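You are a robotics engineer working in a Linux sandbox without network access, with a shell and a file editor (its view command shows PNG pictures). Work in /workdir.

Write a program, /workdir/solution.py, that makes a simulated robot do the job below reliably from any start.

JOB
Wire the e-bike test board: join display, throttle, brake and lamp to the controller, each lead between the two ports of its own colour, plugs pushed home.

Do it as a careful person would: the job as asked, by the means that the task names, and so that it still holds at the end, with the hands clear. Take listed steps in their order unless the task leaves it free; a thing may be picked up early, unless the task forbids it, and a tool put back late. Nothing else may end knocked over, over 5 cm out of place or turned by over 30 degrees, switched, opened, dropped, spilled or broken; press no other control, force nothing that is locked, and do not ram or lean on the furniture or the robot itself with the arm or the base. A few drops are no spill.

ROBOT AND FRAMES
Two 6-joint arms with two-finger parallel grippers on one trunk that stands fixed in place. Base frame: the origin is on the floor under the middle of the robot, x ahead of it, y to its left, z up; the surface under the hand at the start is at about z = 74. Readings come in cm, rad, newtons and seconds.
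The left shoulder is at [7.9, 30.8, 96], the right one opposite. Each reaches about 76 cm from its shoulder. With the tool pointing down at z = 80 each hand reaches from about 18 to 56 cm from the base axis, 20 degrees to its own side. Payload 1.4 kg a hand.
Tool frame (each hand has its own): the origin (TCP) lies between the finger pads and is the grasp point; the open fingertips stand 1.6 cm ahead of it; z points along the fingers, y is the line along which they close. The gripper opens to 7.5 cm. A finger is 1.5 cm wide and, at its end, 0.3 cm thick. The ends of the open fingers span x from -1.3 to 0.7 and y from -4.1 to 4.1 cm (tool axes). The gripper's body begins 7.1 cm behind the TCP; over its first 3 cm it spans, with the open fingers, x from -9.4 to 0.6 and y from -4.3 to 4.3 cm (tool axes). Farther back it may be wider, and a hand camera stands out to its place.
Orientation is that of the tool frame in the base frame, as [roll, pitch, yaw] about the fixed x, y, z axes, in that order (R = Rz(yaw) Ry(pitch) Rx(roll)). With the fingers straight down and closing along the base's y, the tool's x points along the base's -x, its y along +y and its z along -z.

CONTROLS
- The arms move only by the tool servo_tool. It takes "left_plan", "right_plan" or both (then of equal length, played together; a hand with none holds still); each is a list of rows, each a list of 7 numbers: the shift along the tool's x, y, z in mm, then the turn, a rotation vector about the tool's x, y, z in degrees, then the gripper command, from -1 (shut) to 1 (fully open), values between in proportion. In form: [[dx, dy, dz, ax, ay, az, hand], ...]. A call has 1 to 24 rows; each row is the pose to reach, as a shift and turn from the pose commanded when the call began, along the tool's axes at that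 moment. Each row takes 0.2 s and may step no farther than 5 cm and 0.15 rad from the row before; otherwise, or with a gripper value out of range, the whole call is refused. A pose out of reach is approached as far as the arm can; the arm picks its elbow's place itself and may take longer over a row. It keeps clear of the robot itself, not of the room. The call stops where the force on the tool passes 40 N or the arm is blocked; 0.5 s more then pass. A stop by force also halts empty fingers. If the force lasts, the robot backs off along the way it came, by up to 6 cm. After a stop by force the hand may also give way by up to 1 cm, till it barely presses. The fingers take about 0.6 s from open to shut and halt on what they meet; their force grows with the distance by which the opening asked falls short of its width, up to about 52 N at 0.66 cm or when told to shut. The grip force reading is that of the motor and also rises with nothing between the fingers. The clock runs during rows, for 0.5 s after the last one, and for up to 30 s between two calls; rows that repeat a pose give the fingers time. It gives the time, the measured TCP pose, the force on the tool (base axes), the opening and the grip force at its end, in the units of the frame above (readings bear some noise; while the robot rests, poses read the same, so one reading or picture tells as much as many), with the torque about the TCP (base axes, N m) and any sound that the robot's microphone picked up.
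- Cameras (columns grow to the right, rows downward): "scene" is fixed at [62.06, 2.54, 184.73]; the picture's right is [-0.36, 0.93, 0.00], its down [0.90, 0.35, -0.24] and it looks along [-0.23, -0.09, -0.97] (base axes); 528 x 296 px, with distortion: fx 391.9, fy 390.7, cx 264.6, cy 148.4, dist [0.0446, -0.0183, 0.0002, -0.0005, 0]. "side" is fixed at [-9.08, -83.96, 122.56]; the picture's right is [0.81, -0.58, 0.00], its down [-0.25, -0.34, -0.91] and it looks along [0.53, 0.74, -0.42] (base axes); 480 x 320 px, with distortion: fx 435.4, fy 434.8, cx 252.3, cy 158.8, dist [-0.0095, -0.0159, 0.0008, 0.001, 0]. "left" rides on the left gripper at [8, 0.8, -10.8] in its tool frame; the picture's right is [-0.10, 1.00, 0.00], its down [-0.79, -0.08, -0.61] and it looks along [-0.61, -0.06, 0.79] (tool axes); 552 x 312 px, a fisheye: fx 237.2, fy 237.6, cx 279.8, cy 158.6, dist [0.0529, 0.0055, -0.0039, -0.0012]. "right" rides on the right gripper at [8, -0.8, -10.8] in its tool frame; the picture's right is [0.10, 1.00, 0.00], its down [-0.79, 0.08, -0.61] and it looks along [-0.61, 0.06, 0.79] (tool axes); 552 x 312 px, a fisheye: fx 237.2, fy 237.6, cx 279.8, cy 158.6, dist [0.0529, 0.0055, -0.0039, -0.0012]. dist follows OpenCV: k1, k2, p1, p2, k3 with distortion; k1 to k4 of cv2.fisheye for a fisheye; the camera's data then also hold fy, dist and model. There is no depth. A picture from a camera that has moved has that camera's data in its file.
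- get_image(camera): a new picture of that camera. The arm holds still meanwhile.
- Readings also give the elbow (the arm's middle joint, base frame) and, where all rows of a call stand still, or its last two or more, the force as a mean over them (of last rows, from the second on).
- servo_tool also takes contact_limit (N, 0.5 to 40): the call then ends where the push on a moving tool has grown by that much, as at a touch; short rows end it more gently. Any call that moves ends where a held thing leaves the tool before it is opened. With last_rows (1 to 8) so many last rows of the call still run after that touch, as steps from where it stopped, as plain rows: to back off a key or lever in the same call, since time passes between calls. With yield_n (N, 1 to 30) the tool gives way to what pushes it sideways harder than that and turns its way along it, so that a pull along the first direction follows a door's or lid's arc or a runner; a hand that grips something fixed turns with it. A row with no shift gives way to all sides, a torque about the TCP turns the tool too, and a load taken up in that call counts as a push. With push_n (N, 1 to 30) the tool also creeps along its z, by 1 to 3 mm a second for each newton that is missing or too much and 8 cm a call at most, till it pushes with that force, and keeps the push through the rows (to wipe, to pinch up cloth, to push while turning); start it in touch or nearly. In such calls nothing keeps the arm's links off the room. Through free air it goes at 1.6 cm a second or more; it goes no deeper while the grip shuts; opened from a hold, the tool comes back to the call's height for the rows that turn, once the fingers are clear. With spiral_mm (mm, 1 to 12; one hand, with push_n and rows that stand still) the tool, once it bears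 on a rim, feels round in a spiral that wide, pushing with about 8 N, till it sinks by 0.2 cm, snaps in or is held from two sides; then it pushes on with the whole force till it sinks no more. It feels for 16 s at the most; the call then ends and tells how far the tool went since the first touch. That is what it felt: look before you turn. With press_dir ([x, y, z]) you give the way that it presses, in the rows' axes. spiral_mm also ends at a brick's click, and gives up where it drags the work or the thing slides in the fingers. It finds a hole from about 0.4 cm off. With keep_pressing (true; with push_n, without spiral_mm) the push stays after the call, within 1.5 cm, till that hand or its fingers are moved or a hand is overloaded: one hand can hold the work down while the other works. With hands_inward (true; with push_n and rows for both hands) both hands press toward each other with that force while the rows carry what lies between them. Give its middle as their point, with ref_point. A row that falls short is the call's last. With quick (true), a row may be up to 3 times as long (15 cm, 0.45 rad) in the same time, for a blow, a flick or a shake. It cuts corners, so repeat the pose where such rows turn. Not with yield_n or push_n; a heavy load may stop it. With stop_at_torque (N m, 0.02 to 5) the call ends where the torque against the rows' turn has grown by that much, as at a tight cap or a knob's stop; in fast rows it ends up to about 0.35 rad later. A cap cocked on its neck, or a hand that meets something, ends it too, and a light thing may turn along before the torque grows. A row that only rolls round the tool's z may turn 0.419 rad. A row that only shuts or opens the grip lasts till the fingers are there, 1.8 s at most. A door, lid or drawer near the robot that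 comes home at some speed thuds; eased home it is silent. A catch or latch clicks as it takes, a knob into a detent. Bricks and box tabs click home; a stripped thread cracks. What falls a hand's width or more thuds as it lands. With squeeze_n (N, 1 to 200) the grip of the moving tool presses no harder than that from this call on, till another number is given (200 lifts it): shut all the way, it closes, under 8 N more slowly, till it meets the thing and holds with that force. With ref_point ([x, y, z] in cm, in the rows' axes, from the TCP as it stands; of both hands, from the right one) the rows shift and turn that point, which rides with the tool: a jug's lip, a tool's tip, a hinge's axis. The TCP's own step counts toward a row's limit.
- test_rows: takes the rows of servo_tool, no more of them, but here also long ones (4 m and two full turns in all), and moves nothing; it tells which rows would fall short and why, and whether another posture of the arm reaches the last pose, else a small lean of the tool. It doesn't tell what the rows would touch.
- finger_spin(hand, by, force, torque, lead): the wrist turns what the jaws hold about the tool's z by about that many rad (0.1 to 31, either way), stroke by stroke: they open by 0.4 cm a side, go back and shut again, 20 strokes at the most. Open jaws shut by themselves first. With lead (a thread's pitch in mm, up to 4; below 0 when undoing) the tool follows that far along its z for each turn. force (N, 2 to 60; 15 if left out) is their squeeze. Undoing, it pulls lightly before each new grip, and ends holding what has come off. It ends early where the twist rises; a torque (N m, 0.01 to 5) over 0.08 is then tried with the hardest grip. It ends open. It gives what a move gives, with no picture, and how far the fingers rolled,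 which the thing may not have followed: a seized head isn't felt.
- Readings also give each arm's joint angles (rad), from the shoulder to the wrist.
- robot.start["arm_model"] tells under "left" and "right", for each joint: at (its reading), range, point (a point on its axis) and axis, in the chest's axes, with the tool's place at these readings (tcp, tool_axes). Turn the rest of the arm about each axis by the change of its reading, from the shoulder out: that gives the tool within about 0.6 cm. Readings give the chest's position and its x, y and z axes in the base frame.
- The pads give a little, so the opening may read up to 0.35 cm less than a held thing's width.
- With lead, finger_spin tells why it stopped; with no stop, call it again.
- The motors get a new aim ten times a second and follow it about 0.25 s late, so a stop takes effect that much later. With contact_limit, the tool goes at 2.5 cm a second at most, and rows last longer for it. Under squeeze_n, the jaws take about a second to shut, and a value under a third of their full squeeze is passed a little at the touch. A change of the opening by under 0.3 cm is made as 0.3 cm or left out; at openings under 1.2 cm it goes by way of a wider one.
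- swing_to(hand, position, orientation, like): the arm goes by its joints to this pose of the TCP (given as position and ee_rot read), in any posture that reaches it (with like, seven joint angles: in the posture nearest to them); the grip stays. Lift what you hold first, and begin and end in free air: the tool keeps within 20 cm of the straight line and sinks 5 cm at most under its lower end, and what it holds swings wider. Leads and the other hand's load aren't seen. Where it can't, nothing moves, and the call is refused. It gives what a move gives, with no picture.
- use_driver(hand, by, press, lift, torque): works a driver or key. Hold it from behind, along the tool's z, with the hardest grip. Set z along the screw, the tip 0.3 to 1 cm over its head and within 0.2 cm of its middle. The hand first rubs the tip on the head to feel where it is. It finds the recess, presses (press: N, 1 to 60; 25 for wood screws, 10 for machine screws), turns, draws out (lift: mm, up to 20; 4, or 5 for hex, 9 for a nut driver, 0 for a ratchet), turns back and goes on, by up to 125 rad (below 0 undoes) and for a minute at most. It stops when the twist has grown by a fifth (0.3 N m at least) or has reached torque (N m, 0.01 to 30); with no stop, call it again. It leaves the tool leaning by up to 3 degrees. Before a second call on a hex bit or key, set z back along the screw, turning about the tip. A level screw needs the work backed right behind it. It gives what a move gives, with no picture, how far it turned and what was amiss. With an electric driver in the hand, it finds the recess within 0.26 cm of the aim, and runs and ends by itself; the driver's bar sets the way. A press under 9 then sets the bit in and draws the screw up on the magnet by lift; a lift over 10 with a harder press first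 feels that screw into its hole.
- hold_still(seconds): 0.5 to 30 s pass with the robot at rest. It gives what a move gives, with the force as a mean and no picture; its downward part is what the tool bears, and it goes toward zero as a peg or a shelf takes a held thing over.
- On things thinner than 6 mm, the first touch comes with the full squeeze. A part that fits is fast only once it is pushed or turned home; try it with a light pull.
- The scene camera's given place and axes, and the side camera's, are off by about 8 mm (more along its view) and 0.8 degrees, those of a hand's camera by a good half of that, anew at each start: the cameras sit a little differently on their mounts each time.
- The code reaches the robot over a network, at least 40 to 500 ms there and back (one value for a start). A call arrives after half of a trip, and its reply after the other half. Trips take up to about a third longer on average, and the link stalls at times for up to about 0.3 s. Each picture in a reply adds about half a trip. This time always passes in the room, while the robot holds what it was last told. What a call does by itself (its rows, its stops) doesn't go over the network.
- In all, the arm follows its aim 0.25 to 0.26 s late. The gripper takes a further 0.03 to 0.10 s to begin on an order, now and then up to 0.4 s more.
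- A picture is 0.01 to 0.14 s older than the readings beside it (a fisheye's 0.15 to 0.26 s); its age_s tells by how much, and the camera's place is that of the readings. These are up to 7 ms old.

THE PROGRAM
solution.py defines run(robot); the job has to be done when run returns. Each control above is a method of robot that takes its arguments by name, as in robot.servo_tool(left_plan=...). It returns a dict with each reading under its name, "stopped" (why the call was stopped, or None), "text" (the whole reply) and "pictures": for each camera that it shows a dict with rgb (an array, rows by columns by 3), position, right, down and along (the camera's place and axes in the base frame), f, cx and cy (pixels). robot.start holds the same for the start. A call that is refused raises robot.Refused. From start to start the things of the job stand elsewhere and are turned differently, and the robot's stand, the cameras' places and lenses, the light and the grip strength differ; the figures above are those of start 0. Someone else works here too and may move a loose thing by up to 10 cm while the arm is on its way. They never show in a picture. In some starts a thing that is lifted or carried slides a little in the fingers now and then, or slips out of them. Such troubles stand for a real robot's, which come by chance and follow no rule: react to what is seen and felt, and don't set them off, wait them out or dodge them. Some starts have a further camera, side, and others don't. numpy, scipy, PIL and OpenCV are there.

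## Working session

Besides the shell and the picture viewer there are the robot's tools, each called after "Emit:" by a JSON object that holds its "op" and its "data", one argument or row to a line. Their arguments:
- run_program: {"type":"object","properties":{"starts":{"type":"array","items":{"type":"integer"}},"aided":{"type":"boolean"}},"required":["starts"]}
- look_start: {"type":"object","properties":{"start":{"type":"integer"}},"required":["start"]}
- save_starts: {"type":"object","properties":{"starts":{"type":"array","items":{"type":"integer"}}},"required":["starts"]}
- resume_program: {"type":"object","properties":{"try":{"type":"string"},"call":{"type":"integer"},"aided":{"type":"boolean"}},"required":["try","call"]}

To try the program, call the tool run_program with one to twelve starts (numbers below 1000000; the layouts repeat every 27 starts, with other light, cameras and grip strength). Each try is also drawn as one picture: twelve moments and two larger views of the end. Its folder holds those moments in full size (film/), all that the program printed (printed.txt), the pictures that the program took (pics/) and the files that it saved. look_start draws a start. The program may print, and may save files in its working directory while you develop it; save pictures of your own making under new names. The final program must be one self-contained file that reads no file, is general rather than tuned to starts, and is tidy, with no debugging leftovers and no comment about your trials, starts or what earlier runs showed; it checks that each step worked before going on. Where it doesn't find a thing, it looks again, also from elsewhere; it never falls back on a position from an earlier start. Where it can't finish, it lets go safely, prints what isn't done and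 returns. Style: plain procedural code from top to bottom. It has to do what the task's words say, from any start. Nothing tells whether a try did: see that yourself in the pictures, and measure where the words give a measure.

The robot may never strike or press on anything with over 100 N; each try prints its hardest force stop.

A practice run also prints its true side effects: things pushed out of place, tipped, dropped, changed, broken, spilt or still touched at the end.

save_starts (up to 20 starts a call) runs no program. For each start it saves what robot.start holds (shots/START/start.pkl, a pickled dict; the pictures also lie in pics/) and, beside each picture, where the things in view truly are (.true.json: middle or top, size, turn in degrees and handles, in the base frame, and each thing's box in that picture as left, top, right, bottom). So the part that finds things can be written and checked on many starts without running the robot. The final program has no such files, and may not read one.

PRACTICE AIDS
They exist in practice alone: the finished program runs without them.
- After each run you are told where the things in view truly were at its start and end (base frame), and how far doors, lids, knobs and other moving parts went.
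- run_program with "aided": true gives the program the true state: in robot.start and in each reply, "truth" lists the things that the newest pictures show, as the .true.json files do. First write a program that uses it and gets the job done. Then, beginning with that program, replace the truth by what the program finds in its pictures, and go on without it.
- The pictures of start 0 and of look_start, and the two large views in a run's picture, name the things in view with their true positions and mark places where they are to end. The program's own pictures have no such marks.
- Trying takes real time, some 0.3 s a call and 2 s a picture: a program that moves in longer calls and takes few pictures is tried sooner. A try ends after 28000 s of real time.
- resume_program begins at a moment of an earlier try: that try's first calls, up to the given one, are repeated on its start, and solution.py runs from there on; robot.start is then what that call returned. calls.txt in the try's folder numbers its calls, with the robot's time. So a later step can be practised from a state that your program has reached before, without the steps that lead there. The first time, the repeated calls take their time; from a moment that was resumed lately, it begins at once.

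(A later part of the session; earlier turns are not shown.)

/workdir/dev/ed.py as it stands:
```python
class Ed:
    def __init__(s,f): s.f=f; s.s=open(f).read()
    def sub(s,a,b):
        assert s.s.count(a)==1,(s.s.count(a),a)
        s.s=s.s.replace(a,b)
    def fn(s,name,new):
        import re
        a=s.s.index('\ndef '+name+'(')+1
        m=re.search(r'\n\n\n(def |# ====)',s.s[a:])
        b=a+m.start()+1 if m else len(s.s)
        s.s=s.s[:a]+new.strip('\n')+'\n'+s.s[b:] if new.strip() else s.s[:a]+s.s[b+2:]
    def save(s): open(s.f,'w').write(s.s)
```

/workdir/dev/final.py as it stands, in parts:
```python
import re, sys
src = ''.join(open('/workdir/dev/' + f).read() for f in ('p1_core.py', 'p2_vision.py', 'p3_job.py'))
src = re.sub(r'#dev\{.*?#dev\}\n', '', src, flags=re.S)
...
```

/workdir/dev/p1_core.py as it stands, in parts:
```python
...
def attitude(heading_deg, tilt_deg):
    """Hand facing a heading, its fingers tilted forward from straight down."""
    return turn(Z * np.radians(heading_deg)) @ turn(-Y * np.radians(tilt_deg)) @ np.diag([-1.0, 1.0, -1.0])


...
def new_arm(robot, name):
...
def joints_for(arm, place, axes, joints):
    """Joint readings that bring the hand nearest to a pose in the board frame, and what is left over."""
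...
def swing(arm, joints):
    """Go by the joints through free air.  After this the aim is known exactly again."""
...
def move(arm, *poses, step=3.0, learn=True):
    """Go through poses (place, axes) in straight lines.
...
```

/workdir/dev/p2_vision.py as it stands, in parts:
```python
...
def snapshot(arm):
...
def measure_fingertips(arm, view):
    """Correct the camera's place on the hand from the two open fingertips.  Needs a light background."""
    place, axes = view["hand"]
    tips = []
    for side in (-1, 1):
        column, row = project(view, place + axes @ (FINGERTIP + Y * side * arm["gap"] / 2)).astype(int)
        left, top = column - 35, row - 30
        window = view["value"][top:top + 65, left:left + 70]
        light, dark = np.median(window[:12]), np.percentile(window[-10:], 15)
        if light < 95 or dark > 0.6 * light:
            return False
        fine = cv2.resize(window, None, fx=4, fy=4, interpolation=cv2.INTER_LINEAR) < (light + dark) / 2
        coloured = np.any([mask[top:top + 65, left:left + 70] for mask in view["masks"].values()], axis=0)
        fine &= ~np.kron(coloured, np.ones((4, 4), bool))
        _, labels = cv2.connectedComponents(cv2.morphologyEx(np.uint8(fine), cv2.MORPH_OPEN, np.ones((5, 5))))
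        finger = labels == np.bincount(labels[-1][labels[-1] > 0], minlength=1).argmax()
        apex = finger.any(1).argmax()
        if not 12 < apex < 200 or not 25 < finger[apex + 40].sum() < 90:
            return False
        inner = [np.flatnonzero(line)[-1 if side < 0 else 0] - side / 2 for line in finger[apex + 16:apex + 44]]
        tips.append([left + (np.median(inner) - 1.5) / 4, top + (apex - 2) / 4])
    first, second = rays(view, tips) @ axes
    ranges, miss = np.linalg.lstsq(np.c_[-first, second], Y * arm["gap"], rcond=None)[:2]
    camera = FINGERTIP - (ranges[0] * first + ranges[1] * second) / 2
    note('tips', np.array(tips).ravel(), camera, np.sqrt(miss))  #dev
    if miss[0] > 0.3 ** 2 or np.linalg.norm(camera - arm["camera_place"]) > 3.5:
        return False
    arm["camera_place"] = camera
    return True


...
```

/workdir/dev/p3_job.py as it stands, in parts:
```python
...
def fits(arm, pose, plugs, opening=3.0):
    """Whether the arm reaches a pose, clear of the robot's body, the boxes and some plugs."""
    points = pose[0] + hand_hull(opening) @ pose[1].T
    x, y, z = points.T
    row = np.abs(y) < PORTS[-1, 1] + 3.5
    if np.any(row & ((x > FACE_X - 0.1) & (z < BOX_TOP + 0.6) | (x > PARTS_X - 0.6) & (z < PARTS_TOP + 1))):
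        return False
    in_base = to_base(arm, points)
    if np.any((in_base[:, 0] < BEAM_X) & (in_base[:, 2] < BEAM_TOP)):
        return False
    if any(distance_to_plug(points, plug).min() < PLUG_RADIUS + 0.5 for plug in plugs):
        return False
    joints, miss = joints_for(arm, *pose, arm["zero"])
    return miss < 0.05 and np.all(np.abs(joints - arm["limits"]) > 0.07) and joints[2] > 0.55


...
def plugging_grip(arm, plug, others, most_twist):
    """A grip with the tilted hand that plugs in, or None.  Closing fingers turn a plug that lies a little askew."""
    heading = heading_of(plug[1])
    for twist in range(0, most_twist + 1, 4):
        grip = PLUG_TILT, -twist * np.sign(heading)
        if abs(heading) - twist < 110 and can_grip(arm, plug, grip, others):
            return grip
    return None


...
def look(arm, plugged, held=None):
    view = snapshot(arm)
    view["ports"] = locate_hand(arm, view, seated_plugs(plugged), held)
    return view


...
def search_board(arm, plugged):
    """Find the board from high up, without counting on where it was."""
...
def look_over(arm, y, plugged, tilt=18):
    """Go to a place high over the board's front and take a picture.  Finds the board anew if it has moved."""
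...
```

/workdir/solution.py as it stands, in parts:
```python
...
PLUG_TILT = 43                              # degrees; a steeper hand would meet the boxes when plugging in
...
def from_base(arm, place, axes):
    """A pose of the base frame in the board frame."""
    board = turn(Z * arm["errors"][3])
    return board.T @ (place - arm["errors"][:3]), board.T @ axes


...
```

View /workdir/v/tips6119.png

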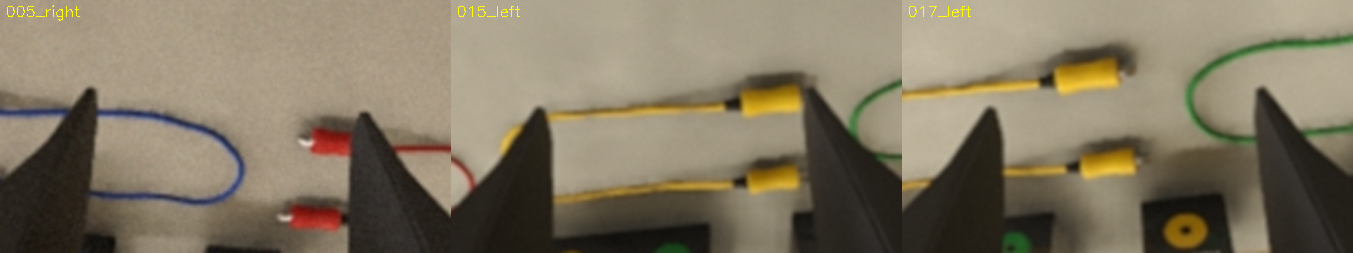

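```bash
cd /workdir/dev && python3 - <<'EOF'
from ed import Ed
e = Ed('p2_vision.py')
e.sub('''    """Correct the camera's place on the hand from the two open fingertips.  Needs a light background."""''',
      '''    """The camera's place on the hand, from the two open fingertips; or None.  Needs a light, bare background."""''')
e.sub('''        if light < 95 or dark > 0.6 * light:
            return False''', '''        if light < 95 or dark > 0.6 * light:
            return None''')
e.sub('''< 90:
            return False''', '''< 90:
            return None''')
e.sub('''    if miss[0] > 0.3 ** 2 or np.linalg.norm(camera - arm["camera_place"]) > 3.5:
        return False
    arm["camera_place"] = camera
    return True
''', '''    return camera if miss[0] < 0.3 ** 2 and np.linalg.norm(camera - arm["camera_place"]) < 3.5 else None
''')
e.save()
EOF
cat p1_core.py p2_vision.py p3_job.py > ../solution.py; cat >> ../solution.py <<'EOF'


def run(robot):
    left, right = new_arm(robot, "left"), new_arm(robot, "right")
    left["other"], right["other"] = right, left
    for arm in (left, right):
        swing(arm, joints_for(arm, np.array([25, arm["side"] * 38, 97.0]), attitude(0, 10), arm["joints"])[0])
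    for arm in (right, left):
        out = []
        for x, y in ((27, 20), (24, 14), (30, 26), (32, 12), (26, 8), (24, 28), (28, 33), (33, 19)):
            ok = move(arm, (np.array([x, arm["side"] * y, 88.0]), attitude(0, 5)))
            c = measure_fingertips(arm, snapshot(arm))
            out.append((ok, c))
        med = np.median([c for _, c in out if c is not None], axis=0)
        print(arm["name"], med, ' '.join(('' if ok else '!') + ('-' if c is None else '%.2f' % np.linalg.norm(c - med)) for ok, c in out))
        move(arm, (np.array([25, arm["side"] * 38, 97.0]), attitude(0, 10)))
EOF
python3 -m py_compile ../solution.py
```

```text
(no output)
```

Emit:
{"op": "run_program", "data": {
  "starts": [6119,4210,8802,1003,21],
  "aided": true
}}

```text
start 6119: the program ran to its end; ended at 50 s after 36 calls; force stops 0; side effects: none; picture: runs/033_start6119/film.png
truly, at the start (base frame, cm): green lead middle [38.9, 36.0, 75.5]; green plug middle [41.9, 46.5, 75.9], turned 1.0 degrees; green plug middle [35.4, 46.4, 75.9], turned 1.0 degrees; yellow lead middle [39.3, 13.6, 75.5]; yellow plug middle [42.4, 24.0, 75.9], turned 1.0 degrees; yellow plug middle [35.9, 23.9, 75.9], turned 1.0 degrees; red lead middle [39.7, -2.4, 75.5]; red plug middle [43.1, -12.7, 75.9], turned -179.0 degrees; red plug middle [36.6, -12.9, 75.9], turned -179.0 degrees; blue lead middle [40.2, -24.9, 75.5]; blue plug middle [43.6, -35.2, 75.9], turned -179.0 degrees; blue plug middle [37.1, -35.4, 75.9], turned -179.0 degrees; e-bike test board middle [38.8, 5.6, 81.9], turned -89.0 degrees; carton leaflet middle [68.9, 28.0, 87.3], turned -90.0 degrees
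truly, at the end (base frame, cm): green lead middle [38.9, 36.0, 75.5]; green plug middle [41.9, 46.5, 75.9], turned 1.0 degrees; green plug middle [35.4, 46.4, 75.9], turned 1.0 degrees; yellow lead middle [39.3, 13.6, 75.5]; yellow plug middle [42.4, 24.0, 75.9], turned 1.0 degrees; yellow plug middle [35.9, 23.9, 75.9], turned 1.0 degrees; red lead middle [39.7, -2.4, 75.5]; red plug middle [43.1, -12.7, 75.9], turned -179.0 degrees; red plug middle [36.6, -12.9, 75.9], turned -179.0 degrees; blue lead middle [40.2, -24.9, 75.5]; blue plug middle [43.6, -35.2, 75.9], turned -179.0 degrees; blue plug middle [37.1, -35.4, 75.9], turned -179.0 degrees; e-bike test board middle [38.8, 5.6, 81.9], turned -89.0 degrees
right [  7.57  -0.96 -11.21] 2.23 0.00 - 0.00 - 0.00 0.20 -
left [  7.59   0.62 -11.34] - 0.00 0.02 0.02 0.03 0.00 0.11 -

start 4210: the program ran to its end; ended at 45 s after 36 calls; force stops 0; side effects: none; picture: runs/033_start4210/film.png
truly, at the start (base frame, cm): green lead middle [45.6, 34.8, 75.5]; green plug middle [49.8, 44.9, 75.9], turned -5.0 degrees; green plug middle [43.3, 45.5, 75.9], turned -5.0 degrees; yellow lead middle [43.7, 12.4, 75.5]; yellow plug middle [47.8, 22.5, 75.9], turned -5.0 degrees; yellow plug middle [41.3, 23.0, 75.9], turned -5.0 degrees; red lead middle [42.3, -3.5, 75.5]; red plug middle [44.6, -14.1, 75.9], turned 175.0 degrees; red plug middle [38.1, -13.6, 75.9], turned 175.0 degrees; blue lead middle [40.3, -25.9, 75.5]; blue plug middle [42.6, -36.5, 75.9], turned 175.0 degrees; blue plug middle [36.2, -36.0, 75.9], turned 175.0 degrees; e-bike test board middle [42.2, 4.5, 81.9], turned -95.0 degrees
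truly, at the end (base frame, cm): green lead middle [45.6, 34.8, 75.5]; green plug middle [49.8, 44.9, 75.9], turned -5.0 degrees; green plug middle [43.3, 45.5, 75.9], turned -5.0 degrees; yellow lead middle [43.7, 12.4, 75.5]; yellow plug middle [47.8, 22.5, 75.9], turned -5.0 degrees; yellow plug middle [41.3, 23.0, 75.9], turned -5.0 degrees; red lead middle [42.3, -3.5, 75.5]; red plug middle [44.6, -14.1, 75.9], turned 175.0 degrees; red plug middle [38.1, -13.6, 75.9], turned 175.0 degrees; blue lead middle [40.3, -25.9, 75.5]; blue plug middle [42.6, -36.5, 75.9], turned 175.0 degrees; blue plug middle [36.2, -36.0, 75.9], turned 175.0 degrees
right [  8.29  -1.   -11.43] - 0.00 0.04 0.05 0.00 0.00 0.05 0.02
left [  7.69   0.23 -10.99] 0.00 0.00 0.00 0.02 0.00 0.00 - -

start 8802: the program ran to its end; ended at 55 s after 36 calls; force stops 0; side effects: none; picture: runs/033_start8802/film.png
truly, at the start (base frame, cm): green lead middle [43.8, 20.1, 75.5]; green plug middle [47.3, 30.4, 75.9], turned -1.0 degrees; green plug middle [40.8, 30.6, 75.9], turned -1.0 degrees; yellow lead middle [43.2, -2.3, 75.5]; yellow plug middle [46.7, 8.0, 75.9], turned -1.0 degrees; yellow plug middle [40.2, 8.1, 75.9], turned -1.0 degrees; red lead middle [42.8, -18.3, 75.5]; red plug middle [45.8, -28.8, 75.9], turned 179.0 degrees; red plug middle [39.3, -28.6, 75.9], turned 179.0 degrees; blue lead middle [42.3, -40.8, 75.5]; blue plug middle [45.2, -51.3, 75.9], turned 179.0 degrees; blue plug middle [38.7, -51.1, 75.9], turned 179.0 degrees; e-bike test board middle [42.3, -10.3, 81.9], turned -91.0 degrees; derailleur leaflet middle [73.9, -33.0, 87.3], turned -90.0 degrees
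truly, at the end (base frame, cm): green lead middle [43.8, 20.1, 75.5]; green plug middle [47.3, 30.4, 75.9], turned -1.0 degrees; green plug middle [40.8, 30.6, 75.9], turned -1.0 degrees; yellow lead middle [43.2, -2.3, 75.5]; yellow plug middle [46.7, 8.0, 75.9], turned -1.0 degrees; yellow plug middle [40.2, 8.1, 75.9], turned -1.0 degrees; red lead middle [42.8, -18.3, 75.5]; red plug middle [45.8, -28.8, 75.9], turned 179.0 degrees; red plug middle [39.3, -28.6, 75.9], turned 179.0 degrees; blue lead middle [42.3, -40.8, 75.5]; blue plug middle [45.2, -51.3, 75.9], turned 179.0 degrees; blue plug middle [38.7, -51.1, 75.9], turned 179.0 degrees; e-bike test board middle [42.3, -10.3, 81.9], turned -91.0 degrees
right [  7.48  -1.28 -11.25] 0.02 0.01 0.05 0.01 0.00 0.00 0.00 0.03
left [  7.55   0.49 -10.26] 0.01 0.01 - 0.03 0.01 0.02 0.01 0.03

start 1003: the program ran to its end; ended at 52 s after 36 calls; force stops 0; side effects: none; picture: runs/033_start1003/film.png
truly, at the start (base frame, cm): green lead middle [48.2, 29.9, 75.5]; green plug middle [51.4, 40.4, 75.9], turned 0.0 degrees; green plug middle [44.9, 40.3, 75.9], turned 0.0 degrees; yellow lead middle [48.2, 7.5, 75.5]; yellow plug middle [51.4, 17.9, 75.9], turned 0.0 degrees; yellow plug middle [44.9, 17.8, 75.9], turned 0.0 degrees; red lead middle [48.2, -8.5, 75.5]; red plug middle [51.5, -18.9, 75.9], turned -180.0 degrees; red plug middle [45.0, -18.9, 75.9], turned -180.0 degrees; blue lead middle [48.3, -31.0, 75.5]; blue plug middle [51.5, -41.4, 75.9], turned -180.0 degrees; blue plug middle [45.0, -41.4, 75.9], turned -180.0 degrees
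truly, at the end (base frame, cm): green lead middle [48.2, 29.9, 75.5]; green plug middle [51.4, 40.4, 75.9], turned 0.0 degrees; green plug middle [44.9, 40.3, 75.9], turned 0.0 degrees; yellow lead middle [48.2, 7.5, 75.5]; yellow plug middle [51.4, 17.9, 75.9], turned 0.0 degrees; yellow plug middle [44.9, 17.8, 75.9], turned 0.0 degrees; red lead middle [48.2, -8.5, 75.5]; red plug middle [51.5, -18.9, 75.9], turned -180.0 degrees; red plug middle [45.0, -18.9, 75.9], turned -180.0 degrees; blue lead middle [48.3, -31.0, 75.5]; blue plug middle [51.5, -41.4, 75.9], turned -180.0 degrees; blue plug middle [45.0, -41.4, 75.9], turned -180.0 degrees
right [  7.57  -1.   -10.67] 0.01 0.06 0.01 0.04 0.02 0.05 0.01 0.01
left [  7.69   0.62 -10.7 ] 0.00 0.02 0.00 0.00 - - 0.00 0.00

start 21: the program ran to its end; ended at 56 s after 36 calls; force stops 0; side effects: none; picture: runs/033_start21/film.png
truly, at the start (base frame, cm): green lead middle [37.2, 31.6, 75.5]; green plug middle [40.0, 42.2, 75.9], turned 3.0 degrees; green plug middle [33.5, 41.9, 75.9], turned 3.0 degrees; yellow lead middle [38.3, 9.2, 75.5]; yellow plug middle [41.0, 19.7, 75.9], turned 3.0 degrees; yellow plug middle [34.5, 19.4, 75.9], turned 3.0 degrees; red lead middle [39.1, -6.8, 75.5]; red plug middle [42.8, -17.0, 75.9], turned -177.0 degrees; red plug middle [36.3, -17.3, 75.9], turned -177.0 degrees; blue lead middle [40.1, -29.2, 75.5]; blue plug middle [43.8, -39.4, 75.9], turned -177.0 degrees; blue plug middle [37.3, -39.7, 75.9], turned -177.0 degrees; e-bike test board middle [37.9, 1.2, 81.9], turned -87.0 degrees; derailleur leaflet middle [68.9, -23.0, 87.3], turned -90.0 degrees
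truly, at the end (base frame, cm): green lead middle [37.2, 31.6, 75.5]; green plug middle [40.0, 42.2, 75.9], turned 3.0 degrees; green plug middle [33.5, 41.9, 75.9], turned 3.0 degrees; yellow lead middle [38.3, 9.2, 75.5]; yellow plug middle [41.0, 19.7, 75.9], turned 3.0 degrees; yellow plug middle [34.5, 19.4, 75.9], turned 3.0 degrees; red lead middle [39.1, -6.8, 75.5]; red plug middle [42.8, -17.0, 75.9], turned -177.0 degrees; red plug middle [36.3, -17.3, 75.9], turned -177.0 degrees; blue lead middle [40.1, -29.2, 75.5]; blue plug middle [43.8, -39.4, 75.9], turned -177.0 degrees; blue plug middle [37.3, -39.7, 75.9], turned -177.0 degrees
right [  7.46  -0.85 -11.06] 0.01 0.04 0.05 0.01 - 0.04 - 0.01
left [  7.11   1.15 -11.02] - 0.07 0.07 - - - - -
```

```bash
cd /workdir/dev && python3 - <<'EOF'
from ed import Ed
e = Ed('p3_job.py')
e.fn('calibrate', '''def place_camera(arm):
    """Find the camera's place on the hand.  Returns whether that worked.

    Anything that lies behind a fingertip changes its outline, so two pictures from different places have to agree.
    """
    measured = []
    for x in (24, 27, 30):
        for y in (14, 20, 8, 28):
            move(arm, (np.array([x, arm["side"] * y, 88.0]), attitude(0, 5)))
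            camera = measure_fingertips(arm, snapshot(arm))
            if camera is None:
                continue
            for earlier in measured:
                if np.linalg.norm(camera - earlier) < 0.15:
                    arm["camera_place"] = (camera + earlier) / 2
                    return True
            measured.append(camera)
    return False


def calibrate(arm):
    """Measure the camera's place on the hand, find the board, and learn the arm's errors on its ports."""
    if not place_camera(arm) or not search_board(arm, []):
        return False
    for y in (17, 10, 24):
        move(arm, (np.array([0.0, arm["side"] * y, 7.0]), attitude(0, PLUG_TILT)))
        if look(arm, [])["ports"] >= 3:
            return True
        look_over(arm, arm["side"] * y, [])
    return False
''')
e.save()
EOF
python3 final.py && cp ../solution.py final_v2.py; grep -n "def look_over" -A14 ../solution.py
```

```text
1404 lines
892:def look_over(arm, y, plugged, tilt=18):
893-    """Go to a place high over the board's front and take a picture.  Finds the board anew if it has moved."""
894-    lift_clear(arm)
895-    for again in (False, True):
896-        move(arm, (np.array([-9.0, y, 16.0]), attitude(0, tilt)))
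897-        if arm["adrift"]:
898-            swing(arm, arm["joints"])
899-        view, board = look(arm, plugged), arm["errors"][BOARD]
900-        if view["ports"] >= 3 or again or not search_board(arm, plugged):
901-            return view
902-        arm["other"]["errors"][BOARD] += arm["errors"][BOARD] - board
903-        doubt_board(arm["other"], 1)
904-
905-
906-def stand_by(arm):
```

```bash
cd /workdir/dev && python3 - <<'EOF'
from ed import Ed
e = Ed('p3_job.py')
e.fn('calibrate', '''def calibrate(arm):
    """Measure the camera's place on the hand, find the board, and learn the arm's errors on its ports."""
    if not place_camera(arm):
        return False
    for y in (17, 10, 24):
        if search_board(arm, []):
            move(arm, (np.array([0.0, arm["side"] * y, 7.0]), attitude(0, PLUG_TILT)))
            if look(arm, [])["ports"] >= 3:
                return True
    return False
''')
e.sub('''move(arm, (np.array([x, arm["side"] * y, 88.0]), attitude(0, 5)))''', '''move(arm, from_base(arm, np.array([x, arm["side"] * y, 88.0]), attitude(0, 5)))''')
e.save()
EOF
python3 final.py && cp ../solution.py final_v2.py
```

```text
1404 lines
```

Emit:
{"op": "run_program", "data": {
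  "starts": [6119,40001,51237,62480,73915,84222,95108,106733,217654,328971,439102,540333]
}}

```text
start 6119: the program ran to its end; ended at 725 s after 476 calls; force stops 0; side effects: none; picture: runs/034_start6119/film.png
truly, at the start (base frame, cm): green lead middle [38.9, 36.0, 75.5]; green plug middle [41.9, 46.5, 75.9], turned 1.0 degrees; green plug middle [35.4, 46.4, 75.9], turned 1.0 degrees; yellow lead middle [39.3, 13.6, 75.5]; yellow plug middle [42.4, 24.0, 75.9], turned 1.0 degrees; yellow plug middle [35.9, 23.9, 75.9], turned 1.0 degrees; red lead middle [39.7, -2.4, 75.5]; red plug middle [43.1, -12.7, 75.9], turned -179.0 degrees; red plug middle [36.6, -12.9, 75.9], turned -179.0 degrees; blue lead middle [40.2, -24.9, 75.5]; blue plug middle [43.6, -35.2, 75.9], turned -179.0 degrees; blue plug middle [37.1, -35.4, 75.9], turned -179.0 degrees; e-bike test board middle [38.8, 5.6, 81.9], turned -89.0 degrees; carton leaflet middle [68.9, 28.0, 87.3], turned -90.0 degrees
truly, at the end (base frame, cm): green lead middle [39.0, 28.5, 77.3]; green plug middle [45.4, 16.8, 78.2], turned -90.0 degrees; green plug middle [44.9, 40.1, 78.2], turned -87.0 degrees; yellow lead middle [36.0, 18.6, 76.5]; yellow plug middle [45.5, 9.4, 78.2], turned -90.0 degrees; yellow plug middle [45.1, 28.1, 78.1], turned -88.0 degrees; red lead middle [38.0, -6.4, 77.6]; red plug middle [45.7, 2.0, 78.2], turned -88.0 degrees; red plug middle [46.0, -16.8, 78.2], turned 90.0 degrees; blue lead middle [39.7, -17.2, 77.1]; blue plug middle [45.8, -5.4, 78.2], turned -89.0 degrees; blue plug middle [46.3, -28.9, 78.2], turned -87.0 degrees; e-bike test board middle [38.7, 5.5, 81.9], turned -89.0 degrees; derailleur leaflet middle [68.9,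 -18.0, 87.3], turned -90.0 degrees; carton leaflet middle [68.9, 28.0, 87.3], turned -90.0 degrees
All four leads are plugged in and home.

start 40001: the program ran to its end; ended at 854 s after 467 calls; force stops 0; side effects: none; picture: runs/034_start40001/film.png
truly, at the start (base frame, cm): green lead middle [43.9, 35.4, 75.5]; green plug middle [47.2, 45.8, 75.9], turned 0.0 degrees; green plug middle [40.7, 45.9, 75.9], turned 0.0 degrees; yellow lead middle [43.9, 13.0, 75.5]; yellow plug middle [47.2, 23.3, 75.9], turned 0.0 degrees; yellow plug middle [40.7, 23.4, 75.9], turned 0.0 degrees; red lead middle [43.9, -3.0, 75.5]; red plug middle [47.1, -13.4, 75.9], turned 180.0 degrees; red plug middle [40.6, -13.4, 75.9], turned 180.0 degrees; blue lead middle [43.9, -25.5, 75.5]; blue plug middle [47.1, -35.9, 75.9], turned 180.0 degrees; blue plug middle [40.6, -35.9, 75.9], turned 180.0 degrees; e-bike test board middle [43.1, 5.0, 81.9], turned -90.0 degrees
truly, at the end (base frame, cm): green lead middle [43.7, 27.9, 77.4]; green plug middle [49.9, 16.1, 78.2], turned -91.0 degrees; green plug middle [50.0, 39.4, 78.2], turned -89.0 degrees; yellow lead middle [40.6, 18.1, 76.4]; yellow plug middle [49.9, 8.7, 78.2], turned -91.0 degrees; yellow plug middle [49.9, 27.4, 78.1], turned -89.0 degrees; red lead middle [43.0, -6.8, 77.6]; red plug middle [49.9, 1.3, 78.2], turned -89.0 degrees; red plug middle [49.9, -17.5, 78.2], turned 89.0 degrees; blue lead middle [43.4, -17.8, 76.9]; blue plug middle [49.9, -6.1, 78.2], turned -90.0 degrees; blue plug middle [49.9, -29.5, 78.2], turned -90.0 degrees; e-bike test board middle [43.1, 5.0, 81.9], turned -90.0 degrees; derailleur leaflet middle [73.9, -18.0, 87.3], turned -90.0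 degrees; carton leaflet middle [73.9, 28.0, 87.3], turned -90.0 degrees
All four leads are plugged in and home.

start 51237: the program ran to its end; ended at 638 s after 454 calls; force stops 1, the hardest at 40 N; side effects: none; picture: runs/034_start51237/film.png
truly, at the start (base frame, cm): green lead middle [40.5, 20.7, 75.5]; green plug middle [44.1, 30.9, 75.9], turned -2.0 degrees; green plug middle [37.6, 31.2, 75.9], turned -2.0 degrees; yellow lead middle [39.5, -1.8, 75.5]; yellow plug middle [43.2, 8.5, 75.9], turned -2.0 degrees; yellow plug middle [36.7, 8.7, 75.9], turned -2.0 degrees; red lead middle [38.8, -17.8, 75.5]; red plug middle [41.6, -28.2, 75.9], turned 178.0 degrees; red plug middle [35.1, -28.0, 75.9], turned 178.0 degrees; blue lead middle [37.9, -40.2, 75.5]; blue plug middle [40.7, -50.7, 75.9], turned 178.0 degrees; blue plug middle [34.2, -50.4, 75.9], turned 178.0 degrees; e-bike test board middle [38.4, -9.7, 81.9], turned -92.0 degrees; carton leaflet middle [68.9, 13.0, 87.3], turned -90.0 degrees
truly, at the end (base frame, cm): green lead middle [39.9, 13.1, 77.5]; green plug middle [45.7, 1.1, 78.2], turned -94.0 degrees; green plug middle [46.7, 24.4, 78.2], turned -91.0 degrees; yellow lead middle [36.5, 3.3, 76.4]; yellow plug middle [45.4, -6.3, 78.2], turned -93.0 degrees; yellow plug middle [46.2, 12.4, 78.1], turned -90.0 degrees; red lead middle [36.4, -21.4, 77.5]; red plug middle [45.1, -13.8, 78.2], turned -91.0 degrees; red plug middle [44.3, -32.5, 78.2], turned 87.0 degrees; blue lead middle [38.0, -32.5, 77.2]; blue plug middle [44.8, -21.1, 78.2], turned -92.0 degrees; blue plug middle [43.8, -44.5, 78.2], turned -92.0 degrees; e-bike test board middle [38.4, -9.7, 81.9], turned -92.0 degrees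; carton leaflet middle [68.9, 13.0, 87.3], turned -90.0 degrees; derailleur leaflet middle [68.9, -33.0, 87.3], turned -90.0 degrees
All four leads are plugged in and home.

start 62480: the program ran to its end; ended at 647 s after 433 calls; force stops 0; side effects: none; picture: runs/034_start62480/film.png
truly, at the start (base frame, cm): green lead middle [43.7, 26.5, 75.5]; green plug middle [46.6, 37.0, 75.9], turned 2.0 degrees; green plug middle [40.1, 36.8, 75.9], turned 2.0 degrees; yellow lead middle [44.5, 4.0, 75.5]; yellow plug middle [47.4, 14.5, 75.9], turned 2.0 degrees; yellow plug middle [40.9, 14.3, 75.9], turned 2.0 degrees; red lead middle [45.0, -12.0, 75.5]; red plug middle [48.6, -22.2, 75.9], turned -178.0 degrees; red plug middle [42.1, -22.4, 75.9], turned -178.0 degrees; blue lead middle [45.8, -34.4, 75.5]; blue plug middle [49.4, -44.7, 75.9], turned -178.0 degrees; blue plug middle [42.9, -44.9, 75.9], turned -178.0 degrees; e-bike test board middle [44.0, -4.0, 81.9], turned -88.0 degrees
truly, at the end (base frame, cm): green lead middle [43.8, 18.9, 77.4]; green plug middle [50.4, 7.4, 78.2], turned -89.0 degrees; green plug middle [49.7, 30.7, 78.2], turned -87.0 degrees; yellow lead middle [41.1, 8.9, 76.4]; yellow plug middle [50.7, 0.0, 78.2], turned -89.0 degrees; yellow plug middle [50.0, 18.6, 78.1], turned -85.0 degrees; red lead middle [44.3, -16.5, 77.3]; red plug middle [50.9, -7.5, 78.2], turned -87.0 degrees; red plug middle [51.6, -26.2, 78.2], turned -89.0 degrees; blue lead middle [45.3, -26.8, 77.3]; blue plug middle [51.2, -14.9, 78.2], turned -87.0 degrees; blue plug middle [52.0, -38.3, 78.2], turned -87.0 degrees; derailleur leaflet middle [73.9, -28.0, 87.3], turned -90.0 degrees; e-bike test board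 middle [44.0, -4.0, 81.9], turned -88.0 degrees; carton leaflet middle [73.9, 18.0, 87.3], turned -90.0 degrees
All four leads are plugged in and home.

start 73915: the program ran to its end; ended at 613 s after 420 calls; force stops 0; side effects: none; picture: runs/034_start73915/film.png
truly, at the start (base frame, cm): green lead middle [42.1, 30.6, 75.5]; green plug middle [45.2, 41.1, 75.9], turned 1.0 degrees; green plug middle [38.6, 41.0, 75.9], turned 1.0 degrees; yellow lead middle [42.3, 8.2, 75.5]; yellow plug middle [45.5, 18.6, 75.9], turned 1.0 degrees; yellow plug middle [39.0, 18.5, 75.9], turned 1.0 degrees; red lead middle [42.6, -7.8, 75.5]; red plug middle [46.0, -18.1, 75.9], turned -179.0 degrees; red plug middle [39.5, -18.2, 75.9], turned -179.0 degrees; blue lead middle [42.9, -30.3, 75.5]; blue plug middle [46.3, -40.6, 75.9], turned -179.0 degrees; blue plug middle [39.8, -40.7, 75.9], turned -179.0 degrees; e-bike test board middle [41.7, 0.2, 81.9], turned -89.0 degrees
truly, at the end (base frame, cm): green lead middle [42.0, 23.1, 77.4]; green plug middle [48.4, 11.4, 78.2], turned -90.0 degrees; green plug middle [48.1, 34.7, 78.2], turned -88.0 degrees; yellow lead middle [39.0, 13.2, 76.5]; yellow plug middle [48.5, 4.0, 78.2], turned -90.0 degrees; yellow plug middle [48.2, 22.7, 78.1], turned -88.0 degrees; red lead middle [40.5, -11.6, 77.5]; red plug middle [48.6, -3.5, 78.2], turned -88.0 degrees; red plug middle [48.8, -22.2, 78.2], turned 90.0 degrees; blue lead middle [42.6, -22.5, 77.2]; blue plug middle [48.7, -10.9, 78.2], turned -89.0 degrees; blue plug middle [49.0, -34.3, 78.2], turned -88.0 degrees; e-bike test board middle [41.7, 0.2, 81.9], turned -89.0 degrees; derailleur leaflet middle [73.9, -23.0, 87.3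], turned -90.0 degrees; carton leaflet middle [73.9, 23.0, 87.3], turned -90.0 degrees
All four leads are plugged in and home.

start 84222: the program ran to its end; ended at 862 s after 449 calls; force stops 0; side effects: none; picture: runs/034_start84222/film.png
truly, at the start (base frame, cm): green lead middle [45.1, 36.1, 75.5]; green plug middle [48.5, 46.5, 75.9], turned -1.0 degrees; green plug middle [42.0, 46.6, 75.9], turned -1.0 degrees; yellow lead middle [44.7, 13.7, 75.5]; yellow plug middle [48.1, 24.0, 75.9], turned -1.0 degrees; yellow plug middle [41.6, 24.1, 75.9], turned -1.0 degrees; red lead middle [44.4, -2.3, 75.5]; red plug middle [47.5, -12.8, 75.9], turned 179.0 degrees; red plug middle [41.0, -12.6, 75.9], turned 179.0 degrees; blue lead middle [44.0, -24.8, 75.5]; blue plug middle [47.1, -35.3, 75.9], turned 179.0 degrees; blue plug middle [40.6, -35.1, 75.9], turned 179.0 degrees; e-bike test board middle [43.8, 5.7, 81.9], turned -91.0 degrees
truly, at the end (base frame, cm): green lead middle [44.8, 28.6, 77.4]; green plug middle [50.8, 16.7, 78.2], turned -92.0 degrees; green plug middle [51.2, 40.0, 78.2], turned -90.0 degrees; yellow lead middle [41.5, 18.8, 76.4]; yellow plug middle [50.7, 9.3, 78.2], turned -92.0 degrees; yellow plug middle [51.0, 28.0, 78.1], turned -90.0 degrees; red lead middle [43.4, -6.2, 77.6]; red plug middle [50.5, 1.8, 78.2], turned -90.0 degrees; red plug middle [50.2, -16.9, 78.2], turned 88.0 degrees; blue lead middle [43.5, -17.2, 76.9]; blue plug middle [50.4, -5.6, 78.2], turned -91.0 degrees; blue plug middle [50.0, -29.0, 78.2], turned -91.0 degrees; e-bike test board middle [43.8, 5.7, 81.9], turned -91.0 degrees; carton leaflet middle [73.9, 28.0, 87.3], turned -90.0 degrees; derailleur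 leaflet middle [73.9, -18.0, 87.3], turned -90.0 degrees
All four leads are plugged in and home.

start 95108: the program ran to its end; ended at 709 s after 433 calls; force stops 0; side effects: none; picture: runs/034_start95108/film.png
truly, at the start (base frame, cm): green lead middle [43.9, 35.4, 75.5]; green plug middle [47.2, 45.8, 75.9], turned 0.0 degrees; green plug middle [40.7, 45.9, 75.9], turned 0.0 degrees; yellow lead middle [43.9, 13.0, 75.5]; yellow plug middle [47.2, 23.3, 75.9], turned 0.0 degrees; yellow plug middle [40.7, 23.4, 75.9], turned 0.0 degrees; red lead middle [43.9, -3.0, 75.5]; red plug middle [47.1, -13.4, 75.9], turned 180.0 degrees; red plug middle [40.6, -13.4, 75.9], turned 180.0 degrees; blue lead middle [43.9, -25.5, 75.5]; blue plug middle [47.1, -35.9, 75.9], turned 180.0 degrees; blue plug middle [40.6, -35.9, 75.9], turned 180.0 degrees; e-bike test board middle [43.1, 5.0, 81.9], turned -90.0 degrees; carton leaflet middle [73.9, 28.0, 87.3], turned -90.0 degrees
truly, at the end (base frame, cm): green lead middle [43.8, 27.9, 77.4]; green plug middle [50.0, 16.1, 78.2], turned -91.0 degrees; green plug middle [50.0, 39.5, 78.2], turned -89.0 degrees; yellow lead middle [40.7, 18.1, 76.4]; yellow plug middle [50.0, 8.7, 78.2], turned -91.0 degrees; yellow plug middle [50.0, 27.4, 78.1], turned -89.0 degrees; red lead middle [41.7, -7.5, 77.3]; red plug middle [49.9, 1.2, 78.2], turned -89.0 degrees; red plug middle [49.9, -17.5, 78.2], turned -91.0 degrees; blue lead middle [43.7, -17.8, 77.3]; blue plug middle [49.9, -6.1, 78.2], turned -90.0 degrees; blue plug middle [49.9, -29.5, 78.2], turned -89.0 degrees; e-bike test board middle [43.1, 5.0, 81.9], turned -90.0 degrees; carton leaflet middle [73.9, 28.0, 87.3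], turned -90.0 degrees; derailleur leaflet middle [73.9, -18.0, 87.3], turned -90.0 degrees
All four leads are plugged in and home.

start 106733: the program ran to its end; ended at 600 s after 425 calls; force stops 0; side effects: none; picture: runs/034_start106733/film.png
truly, at the start (base frame, cm): green lead middle [43.7, 26.5, 75.5]; green plug middle [46.6, 37.0, 75.9], turned 2.0 degrees; green plug middle [40.1, 36.8, 75.9], turned 2.0 degrees; yellow lead middle [44.5, 4.0, 75.5]; yellow plug middle [47.4, 14.5, 75.9], turned 2.0 degrees; yellow plug middle [40.9, 14.3, 75.9], turned 2.0 degrees; red lead middle [45.0, -12.0, 75.5]; red plug middle [48.6, -22.2, 75.9], turned -178.0 degrees; red plug middle [42.1, -22.4, 75.9], turned -178.0 degrees; blue lead middle [45.8, -34.4, 75.5]; blue plug middle [49.4, -44.7, 75.9], turned -178.0 degrees; blue plug middle [42.9, -44.9, 75.9], turned -178.0 degrees; e-bike test board middle [44.0, -4.0, 81.9], turned -88.0 degrees; derailleur leaflet middle [73.9, -28.0, 87.3], turned -90.0 degrees
truly, at the end (base frame, cm): green lead middle [43.7, 18.8, 77.4]; green plug middle [50.4, 7.3, 78.2], turned -89.0 degrees; green plug middle [49.7, 30.7, 78.2], turned -87.0 degrees; yellow lead middle [41.1, 9.0, 76.4]; yellow plug middle [50.7, 0.0, 78.2], turned -89.0 degrees; yellow plug middle [50.0, 18.7, 78.1], turned -87.0 degrees; red lead middle [43.5, -15.9, 77.6]; red plug middle [50.9, -7.5, 78.2], turned -87.0 degrees; red plug middle [51.6, -26.2, 78.2], turned 91.0 degrees; blue lead middle [45.3, -26.7, 77.1]; blue plug middle [51.2, -14.9, 78.2], turned -88.0 degrees; blue plug middle [52.0, -38.3, 78.2], turned -89.0 degrees; derailleur leaflet middle [73.9, -28.0, 87.3], turned -90.0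 degrees; e-bike test board middle [44.0, -4.0, 81.9], turned -88.0 degrees; carton leaflet middle [73.9, 18.0, 87.3], turned -90.0 degrees
All four leads are plugged in and home.

start 217654: the program ran to its end; ended at 796 s after 468 calls; force stops 0; side effects: none; picture: runs/034_start217654/film.png
truly, at the start (base frame, cm): green lead middle [43.2, 25.7, 75.5]; green plug middle [46.3, 36.1, 75.9], turned 0.0 degrees; green plug middle [39.8, 36.1, 75.9], turned 0.0 degrees; yellow lead middle [43.2, 3.2, 75.5]; yellow plug middle [46.4, 13.6, 75.9], turned 0.0 degrees; yellow plug middle [39.9, 13.6, 75.9], turned 0.0 degrees; red lead middle [43.3, -12.8, 75.5]; red plug middle [46.6, -23.1, 75.9], turned -180.0 degrees; red plug middle [40.1, -23.1, 75.9], turned -180.0 degrees; blue lead middle [43.4, -35.2, 75.5]; blue plug middle [46.7, -45.6, 75.9], turned -180.0 degrees; blue plug middle [40.2, -45.6, 75.9], turned -180.0 degrees; e-bike test board middle [42.5, -4.8, 81.9], turned -90.0 degrees; carton leaflet middle [73.9, 18.0, 87.3], turned -90.0 degrees
truly, at the end (base frame, cm): green lead middle [43.0, 18.1, 77.4]; green plug middle [49.3, 6.4, 78.2], turned -91.0 degrees; green plug middle [49.2, 29.7, 78.2], turned -89.0 degrees; yellow lead middle [39.9, 8.3, 76.4]; yellow plug middle [49.3, -1.0, 78.2], turned -91.0 degrees; yellow plug middle [49.2, 17.7, 78.1], turned -88.0 degrees; red lead middle [41.6, -16.7, 77.7]; red plug middle [49.3, -8.5, 78.2], turned -89.0 degrees; red plug middle [49.4, -27.2, 78.2], turned 90.0 degrees; blue lead middle [43.0, -27.4, 77.1]; blue plug middle [49.3, -15.8, 78.2], turned -90.0 degrees; blue plug middle [49.4, -39.3, 78.2], turned -90.0 degrees; e-bike test board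 middle [42.4, -4.8, 81.9], turned -90.0 degrees; derailleur leaflet middle [73.9, -28.0, 87.3], turned -90.0 degrees; carton leaflet middle [73.9, 18.0, 87.3], turned -90.0 degrees
All four leads are plugged in and home.

start 328971: the program ran to its end; ended at 678 s after 433 calls; force stops 0; side effects: none; picture: runs/034_start328971/film.png
truly, at the start (base frame, cm): green lead middle [46.2, 25.0, 75.5]; green plug middle [49.5, 35.4, 75.9], turned 0.0 degrees; green plug middle [43.0, 35.4, 75.9], turned 0.0 degrees; yellow lead middle [46.1, 2.5, 75.5]; yellow plug middle [49.4, 12.9, 75.9], turned 0.0 degrees; yellow plug middle [42.9, 12.9, 75.9], turned 0.0 degrees; red lead middle [46.1, -13.5, 75.5]; red plug middle [49.2, -23.9, 75.9], turned 180.0 degrees; red plug middle [42.7, -23.8, 75.9], turned 180.0 degrees; blue lead middle [46.0, -35.9, 75.5]; blue plug middle [49.1, -46.4, 75.9], turned 180.0 degrees; blue plug middle [42.6, -46.3, 75.9], turned 180.0 degrees
truly, at the end (base frame, cm): green lead middle [46.0, 17.4, 77.4]; green plug middle [52.2, 5.6, 78.2], turned -91.0 degrees; green plug middle [52.3, 28.9, 78.2], turned -89.0 degrees; yellow lead middle [42.9, 7.6, 76.5]; yellow plug middle [52.1, -1.8, 78.2], turned -91.0 degrees; yellow plug middle [52.2, 16.9, 78.1], turned -89.0 degrees; red lead middle [44.2, -17.3, 77.5]; red plug middle [52.1, -9.2, 78.2], turned -89.0 degrees; red plug middle [52.0, -28.0, 78.2], turned 89.0 degrees; blue lead middle [45.7, -28.2, 77.1]; blue plug middle [52.1, -16.6, 78.2], turned -90.0 degrees; blue plug middle [52.0, -40.1, 78.2], turned -89.0 degrees; derailleur leaflet middle [73.9, -28.0, 87.3], turned -90.0 degrees; e-bike test board middle [45.3, -5.5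, 81.9], turned -90.0 degrees; carton leaflet middle [73.9, 18.0, 87.3], turned -90.0 degrees
All four leads are plugged in and home.

start 439102: the program ran to its end; ended at 630 s after 443 calls; force stops 1, the hardest at 40 N; side effects: none; picture: runs/034_start439102/film.png
truly, at the start (base frame, cm): green lead middle [46.9, 30.6, 75.5]; green plug middle [50.2, 41.0, 75.9], turned 0.0 degrees; green plug middle [43.7, 41.1, 75.9], turned 0.0 degrees; yellow lead middle [46.7, 8.2, 75.5]; yellow plug middle [50.0, 18.5, 75.9], turned 0.0 degrees; yellow plug middle [43.5, 18.6, 75.9], turned 0.0 degrees; red lead middle [46.6, -7.8, 75.5]; red plug middle [49.8, -18.2, 75.9], turned 180.0 degrees; red plug middle [43.3, -18.2, 75.9], turned 180.0 degrees; blue lead middle [46.5, -30.3, 75.5]; blue plug middle [49.6, -40.7, 75.9], turned 180.0 degrees; blue plug middle [43.1, -40.7, 75.9], turned 180.0 degrees; e-bike test board middle [45.9, 0.2, 81.9], turned -90.0 degrees
truly, at the end (base frame, cm): green lead middle [46.8, 23.1, 77.3]; green plug middle [52.8, 11.3, 78.2], turned -91.0 degrees; green plug middle [53.0, 34.6, 78.2], turned -89.0 degrees; yellow lead middle [43.5, 13.2, 76.4]; yellow plug middle [52.7, 3.9, 78.2], turned -92.0 degrees; yellow plug middle [52.9, 22.6, 78.1], turned -88.0 degrees; red lead middle [44.4, -11.6, 77.5]; red plug middle [52.7, -3.6, 78.2], turned -90.0 degrees; red plug middle [52.6, -22.4, 78.2], turned 89.0 degrees; blue lead middle [46.3, -22.5, 77.2]; blue plug middle [52.6, -11.0, 78.2], turned -90.0 degrees; blue plug middle [52.5, -34.4, 78.2], turned -89.0 degrees; carton leaflet middle [73.9, 23.0, 87.3], turned -90.0 degrees; derailleur leaflet middle [73.9, -23.0, 87.3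], turned -90.0 degrees; e-bike test board middle [45.9, 0.2, 81.9], turned -90.0 degrees
All four leads are plugged in and home.

start 540333: the program ran to its end; ended at 656 s after 452 calls; force stops 0; side effects: none; picture: runs/034_start540333/film.png
truly, at the start (base frame, cm): green lead middle [45.1, 36.1, 75.5]; green plug middle [48.5, 46.5, 75.9], turned -1.0 degrees; green plug middle [42.0, 46.6, 75.9], turned -1.0 degrees; yellow lead middle [44.7, 13.7, 75.5]; yellow plug middle [48.1, 24.0, 75.9], turned -1.0 degrees; yellow plug middle [41.6, 24.1, 75.9], turned -1.0 degrees; red lead middle [44.4, -2.3, 75.5]; red plug middle [47.5, -12.8, 75.9], turned 179.0 degrees; red plug middle [41.0, -12.6, 75.9], turned 179.0 degrees; blue lead middle [44.0, -24.8, 75.5]; blue plug middle [47.1, -35.3, 75.9], turned 179.0 degrees; blue plug middle [40.6, -35.1, 75.9], turned 179.0 degrees
truly, at the end (base frame, cm): green lead middle [44.7, 28.7, 77.3]; green plug middle [50.8, 16.7, 78.2], turned -92.0 degrees; green plug middle [51.3, 40.0, 78.2], turned -90.0 degrees; yellow lead middle [41.6, 18.7, 76.4]; yellow plug middle [50.7, 9.3, 78.2], turned -92.0 degrees; yellow plug middle [51.0, 28.0, 78.1], turned -89.0 degrees; red lead middle [41.5, -6.5, 77.2]; red plug middle [50.6, 1.8, 78.2], turned -90.0 degrees; red plug middle [50.2, -16.9, 78.2], turned 87.0 degrees; blue lead middle [43.8, -17.1, 77.3]; blue plug middle [50.4, -5.6, 78.2], turned -90.0 degrees; blue plug middle [50.0, -29.0, 78.2], turned -92.0 degrees; e-bike test board middle [43.8, 5.7, 81.9], turned -91.0 degrees; carton leaflet middle [73.9, 28.0, 87.3], turned -90.0 degrees; derailleur leaflet middle [73.9, -18.0, 87.3], turned -90.0 degrees
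All four leads are plugged in and home.
```

```bash
cd /workdir && cat > dev/ver2.py <<'EOF'
import numpy as np
E = {
6119: ([38.7,5.5], [(46.3,-28.9),(46.0,-16.8),(45.8,-5.4),(45.7,2.0),(45.5,9.4),(45.4,16.8),(45.1,28.1),(44.9,40.1)]),
40001: ([43.1,5.0], [(49.9,-29.5),(49.9,-17.5),(49.9,-6.1),(49.9,1.3),(49.9,8.7),(49.9,16.1),(49.9,27.4),(50.0,39.4)]),
51237: ([38.4,-9.7], [(43.8,-44.5),(44.3,-32.5),(44.8,-21.1),(45.1,-13.8),(45.4,-6.3),(45.7,1.1),(46.2,12.4),(46.7,24.4)]),
62480: ([44.0,-4.0], [(52.0,-38.3),(51.6,-26.2),(51.2,-14.9),(50.9,-7.5),(50.7,0.0),(50.4,7.4),(50.0,18.6),(49.7,30.7)]),
73915: ([41.7,0.2], [(49.0,-34.3),(48.8,-22.2),(48.7,-10.9),(48.6,-3.5),(48.5,4.0),(48.4,11.4),(48.2,22.7),(48.1,34.7)]),
84222: ([43.8,5.7], [(50.0,-29.0),(50.2,-16.9),(50.4,-5.6),(50.5,1.8),(50.7,9.3),(50.8,16.7),(51.0,28.0),(51.2,40.0)]),
95108: ([43.1,5.0], [(49.9,-29.5),(49.9,-17.5),(49.9,-6.1),(49.9,1.2),(50.0,8.7),(50.0,16.1),(50.0,27.4),(50.0,39.5)]),
106733: ([44.0,-4.0], [(52.0,-38.3),(51.6,-26.2),(51.2,-14.9),(50.9,-7.5),(50.7,0.0),(50.4,7.3),(50.0,18.7),(49.7,30.7)]),
217654: ([42.4,-4.8], [(49.4,-39.3),(49.4,-27.2),(49.3,-15.8),(49.3,-8.5),(49.3,-1.0),(49.3,6.4),(49.2,17.7),(49.2,29.7)]),
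328971: ([45.3,-5.5], [(52.0,-40.1),(52.0,-28.0),(52.1,-16.6),(52.1,-9.2),(52.1,-1.8),(52.2,5.6),(52.2,16.9),(52.3,28.9)]),
439102: ([45.9,0.2], [(52.5,-34.4),(52.6,-22.4),(52.6,-11.0),(52.7,-3.6),(52.7,3.9),(52.8,11.3),(52.9,22.6),(53.0,34.6)]),
540333: ([43.8,5.7], [(50.0,-29.0),(50.2,-16.9),(50.4,-5.6),(50.6,1.8),(50.7,9.3),(50.8,16.7),(51.0,28.0),(51.3,40.0)]),
}
for s,(b,p) in E.items():
    p=np.array(p)-b; a=np.arctan(np.polyfit(p[:,1],p[:,0],1)[0])
    x=p[:,0]*np.cos(a)-p[:,1]*np.sin(a); y=p[:,0]*np.sin(a)+p[:,1]*np.cos(a)
    print(s,'depth %.2f..%.2f'%(x.min(),x.max()),'worst sideways %.2f'%np.abs(y-[-34.6,-22.6,-11.13,-3.71,3.71,11.13,22.6,34.6]).max())
EOF
python3 dev/ver2.py; cmp solution.py runs/034_start540333/solution.py && echo same-as-tried; grep -n "open(\|DEV\|#dev\|truth\|pickle\|print(" solution.py; grep -n "#" solution.py | grep -v "# ====" | cut -c1-150; tail -18 solution.py
```

```text
6119 depth 6.85..6.93 worst sideways 0.16
40001 depth 6.78..6.87 worst sideways 0.19
51237 depth 6.84..6.87 worst sideways 0.19
62480 depth 6.77..6.88 worst sideways 0.22
73915 depth 6.80..6.85 worst sideways 0.19
84222 depth 6.77..6.84 worst sideways 0.18
95108 depth 6.81..6.89 worst sideways 0.19
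106733 depth 6.77..6.88 worst sideways 0.15
217654 depth 6.87..6.93 worst sideways 0.18
328971 depth 6.78..6.85 worst sideways 0.17
439102 depth 6.77..6.86 worst sideways 0.15
540333 depth 6.79..6.87 worst sideways 0.17
same-as-tried
1382:                    print(f"Broke off at a {PORT_COLOURS[port]} port: {error!r}")
1398:        print("The board was not found.")
1402:            print(f"Not done: the {part}'s lead is not home at the {' and the '.join(missing)}.")
1404:        print("All four leads are plugged in and home.")
16:# ---- the board and its parts
20:FACE_X, BOX_TOP = 8.55, 6.0                 # the boxes that carry the ports
21:PARTS_X, PARTS_TOP = 11.2, 14.6             # the parts that stand on them
25:LEADS = {"display": (5, 7), "throttle": (4, 6), "brake": (3, 1), "lamp": (2, 0)}    # controller's port, own port
26:# The leads are finished in the order above.  The display's lead comes to lie across the throttle's, so before that
27:# one throttle plug goes in and the other is laid ready at its port.
30:FLUSH = 0.2                                 # a plug that is home is seen to stand out by less than this
31:PUSHES = (3, 6, 9, 12, 15, 18, 21, 24, 27, 32)      # N
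32:TRIES = 10                                  # at one port, before going on to the next
33:LEAD_SPAN = 29.0                            # farthest that a lead's two ends are taken apart
35:# ---- a plug, along its axis from the middle of its coloured body
42:# ---- the robot
44:STIFFNESS = np.array([80.0, 80.0, 80.0, 10.0, 10.0, 10.0])      # N m per rad
48:BEAM_X, BEAM_TOP = 19.0, 86.0               # the robot's own body, in the base frame, with a margin
49:PLUG_TILT = 43                              # degrees; a steeper hand would meet the boxes when plugging in
50:GRIP_BACK = 0.3                             # fingertips this far behind the middle of a plug
51:PLUG_GAP = (1.1, 1.55)                      # opening that reads as one plug and nothing else
53:# Errors that each arm learns: board x, y, z, turn; joint zeros; hand shift and turn; a passing shift and turn.
57:# First and last hue in degrees, least saturation, least saturation times value.
        if not worked:
            return


def run(robot):
    left, right = new_arm(robot, "left"), new_arm(robot, "right")
    left["other"], right["other"] = right, left
    plugged = []
    if get_ready(left, right):
        wire_board(left, right, plugged)
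    else:
        print("The board was not found.")
    for part, ports in LEADS.items():
        missing = [end for end, port in zip(("controller", part), ports) if port not in plugged]
        if missing:
            print(f"Not done: the {part}'s lead is not home at the {' and the '.join(missing)}.")
    if len(plugged) == len(PORTS):
        print("All four leads are plugged in and home.")
```

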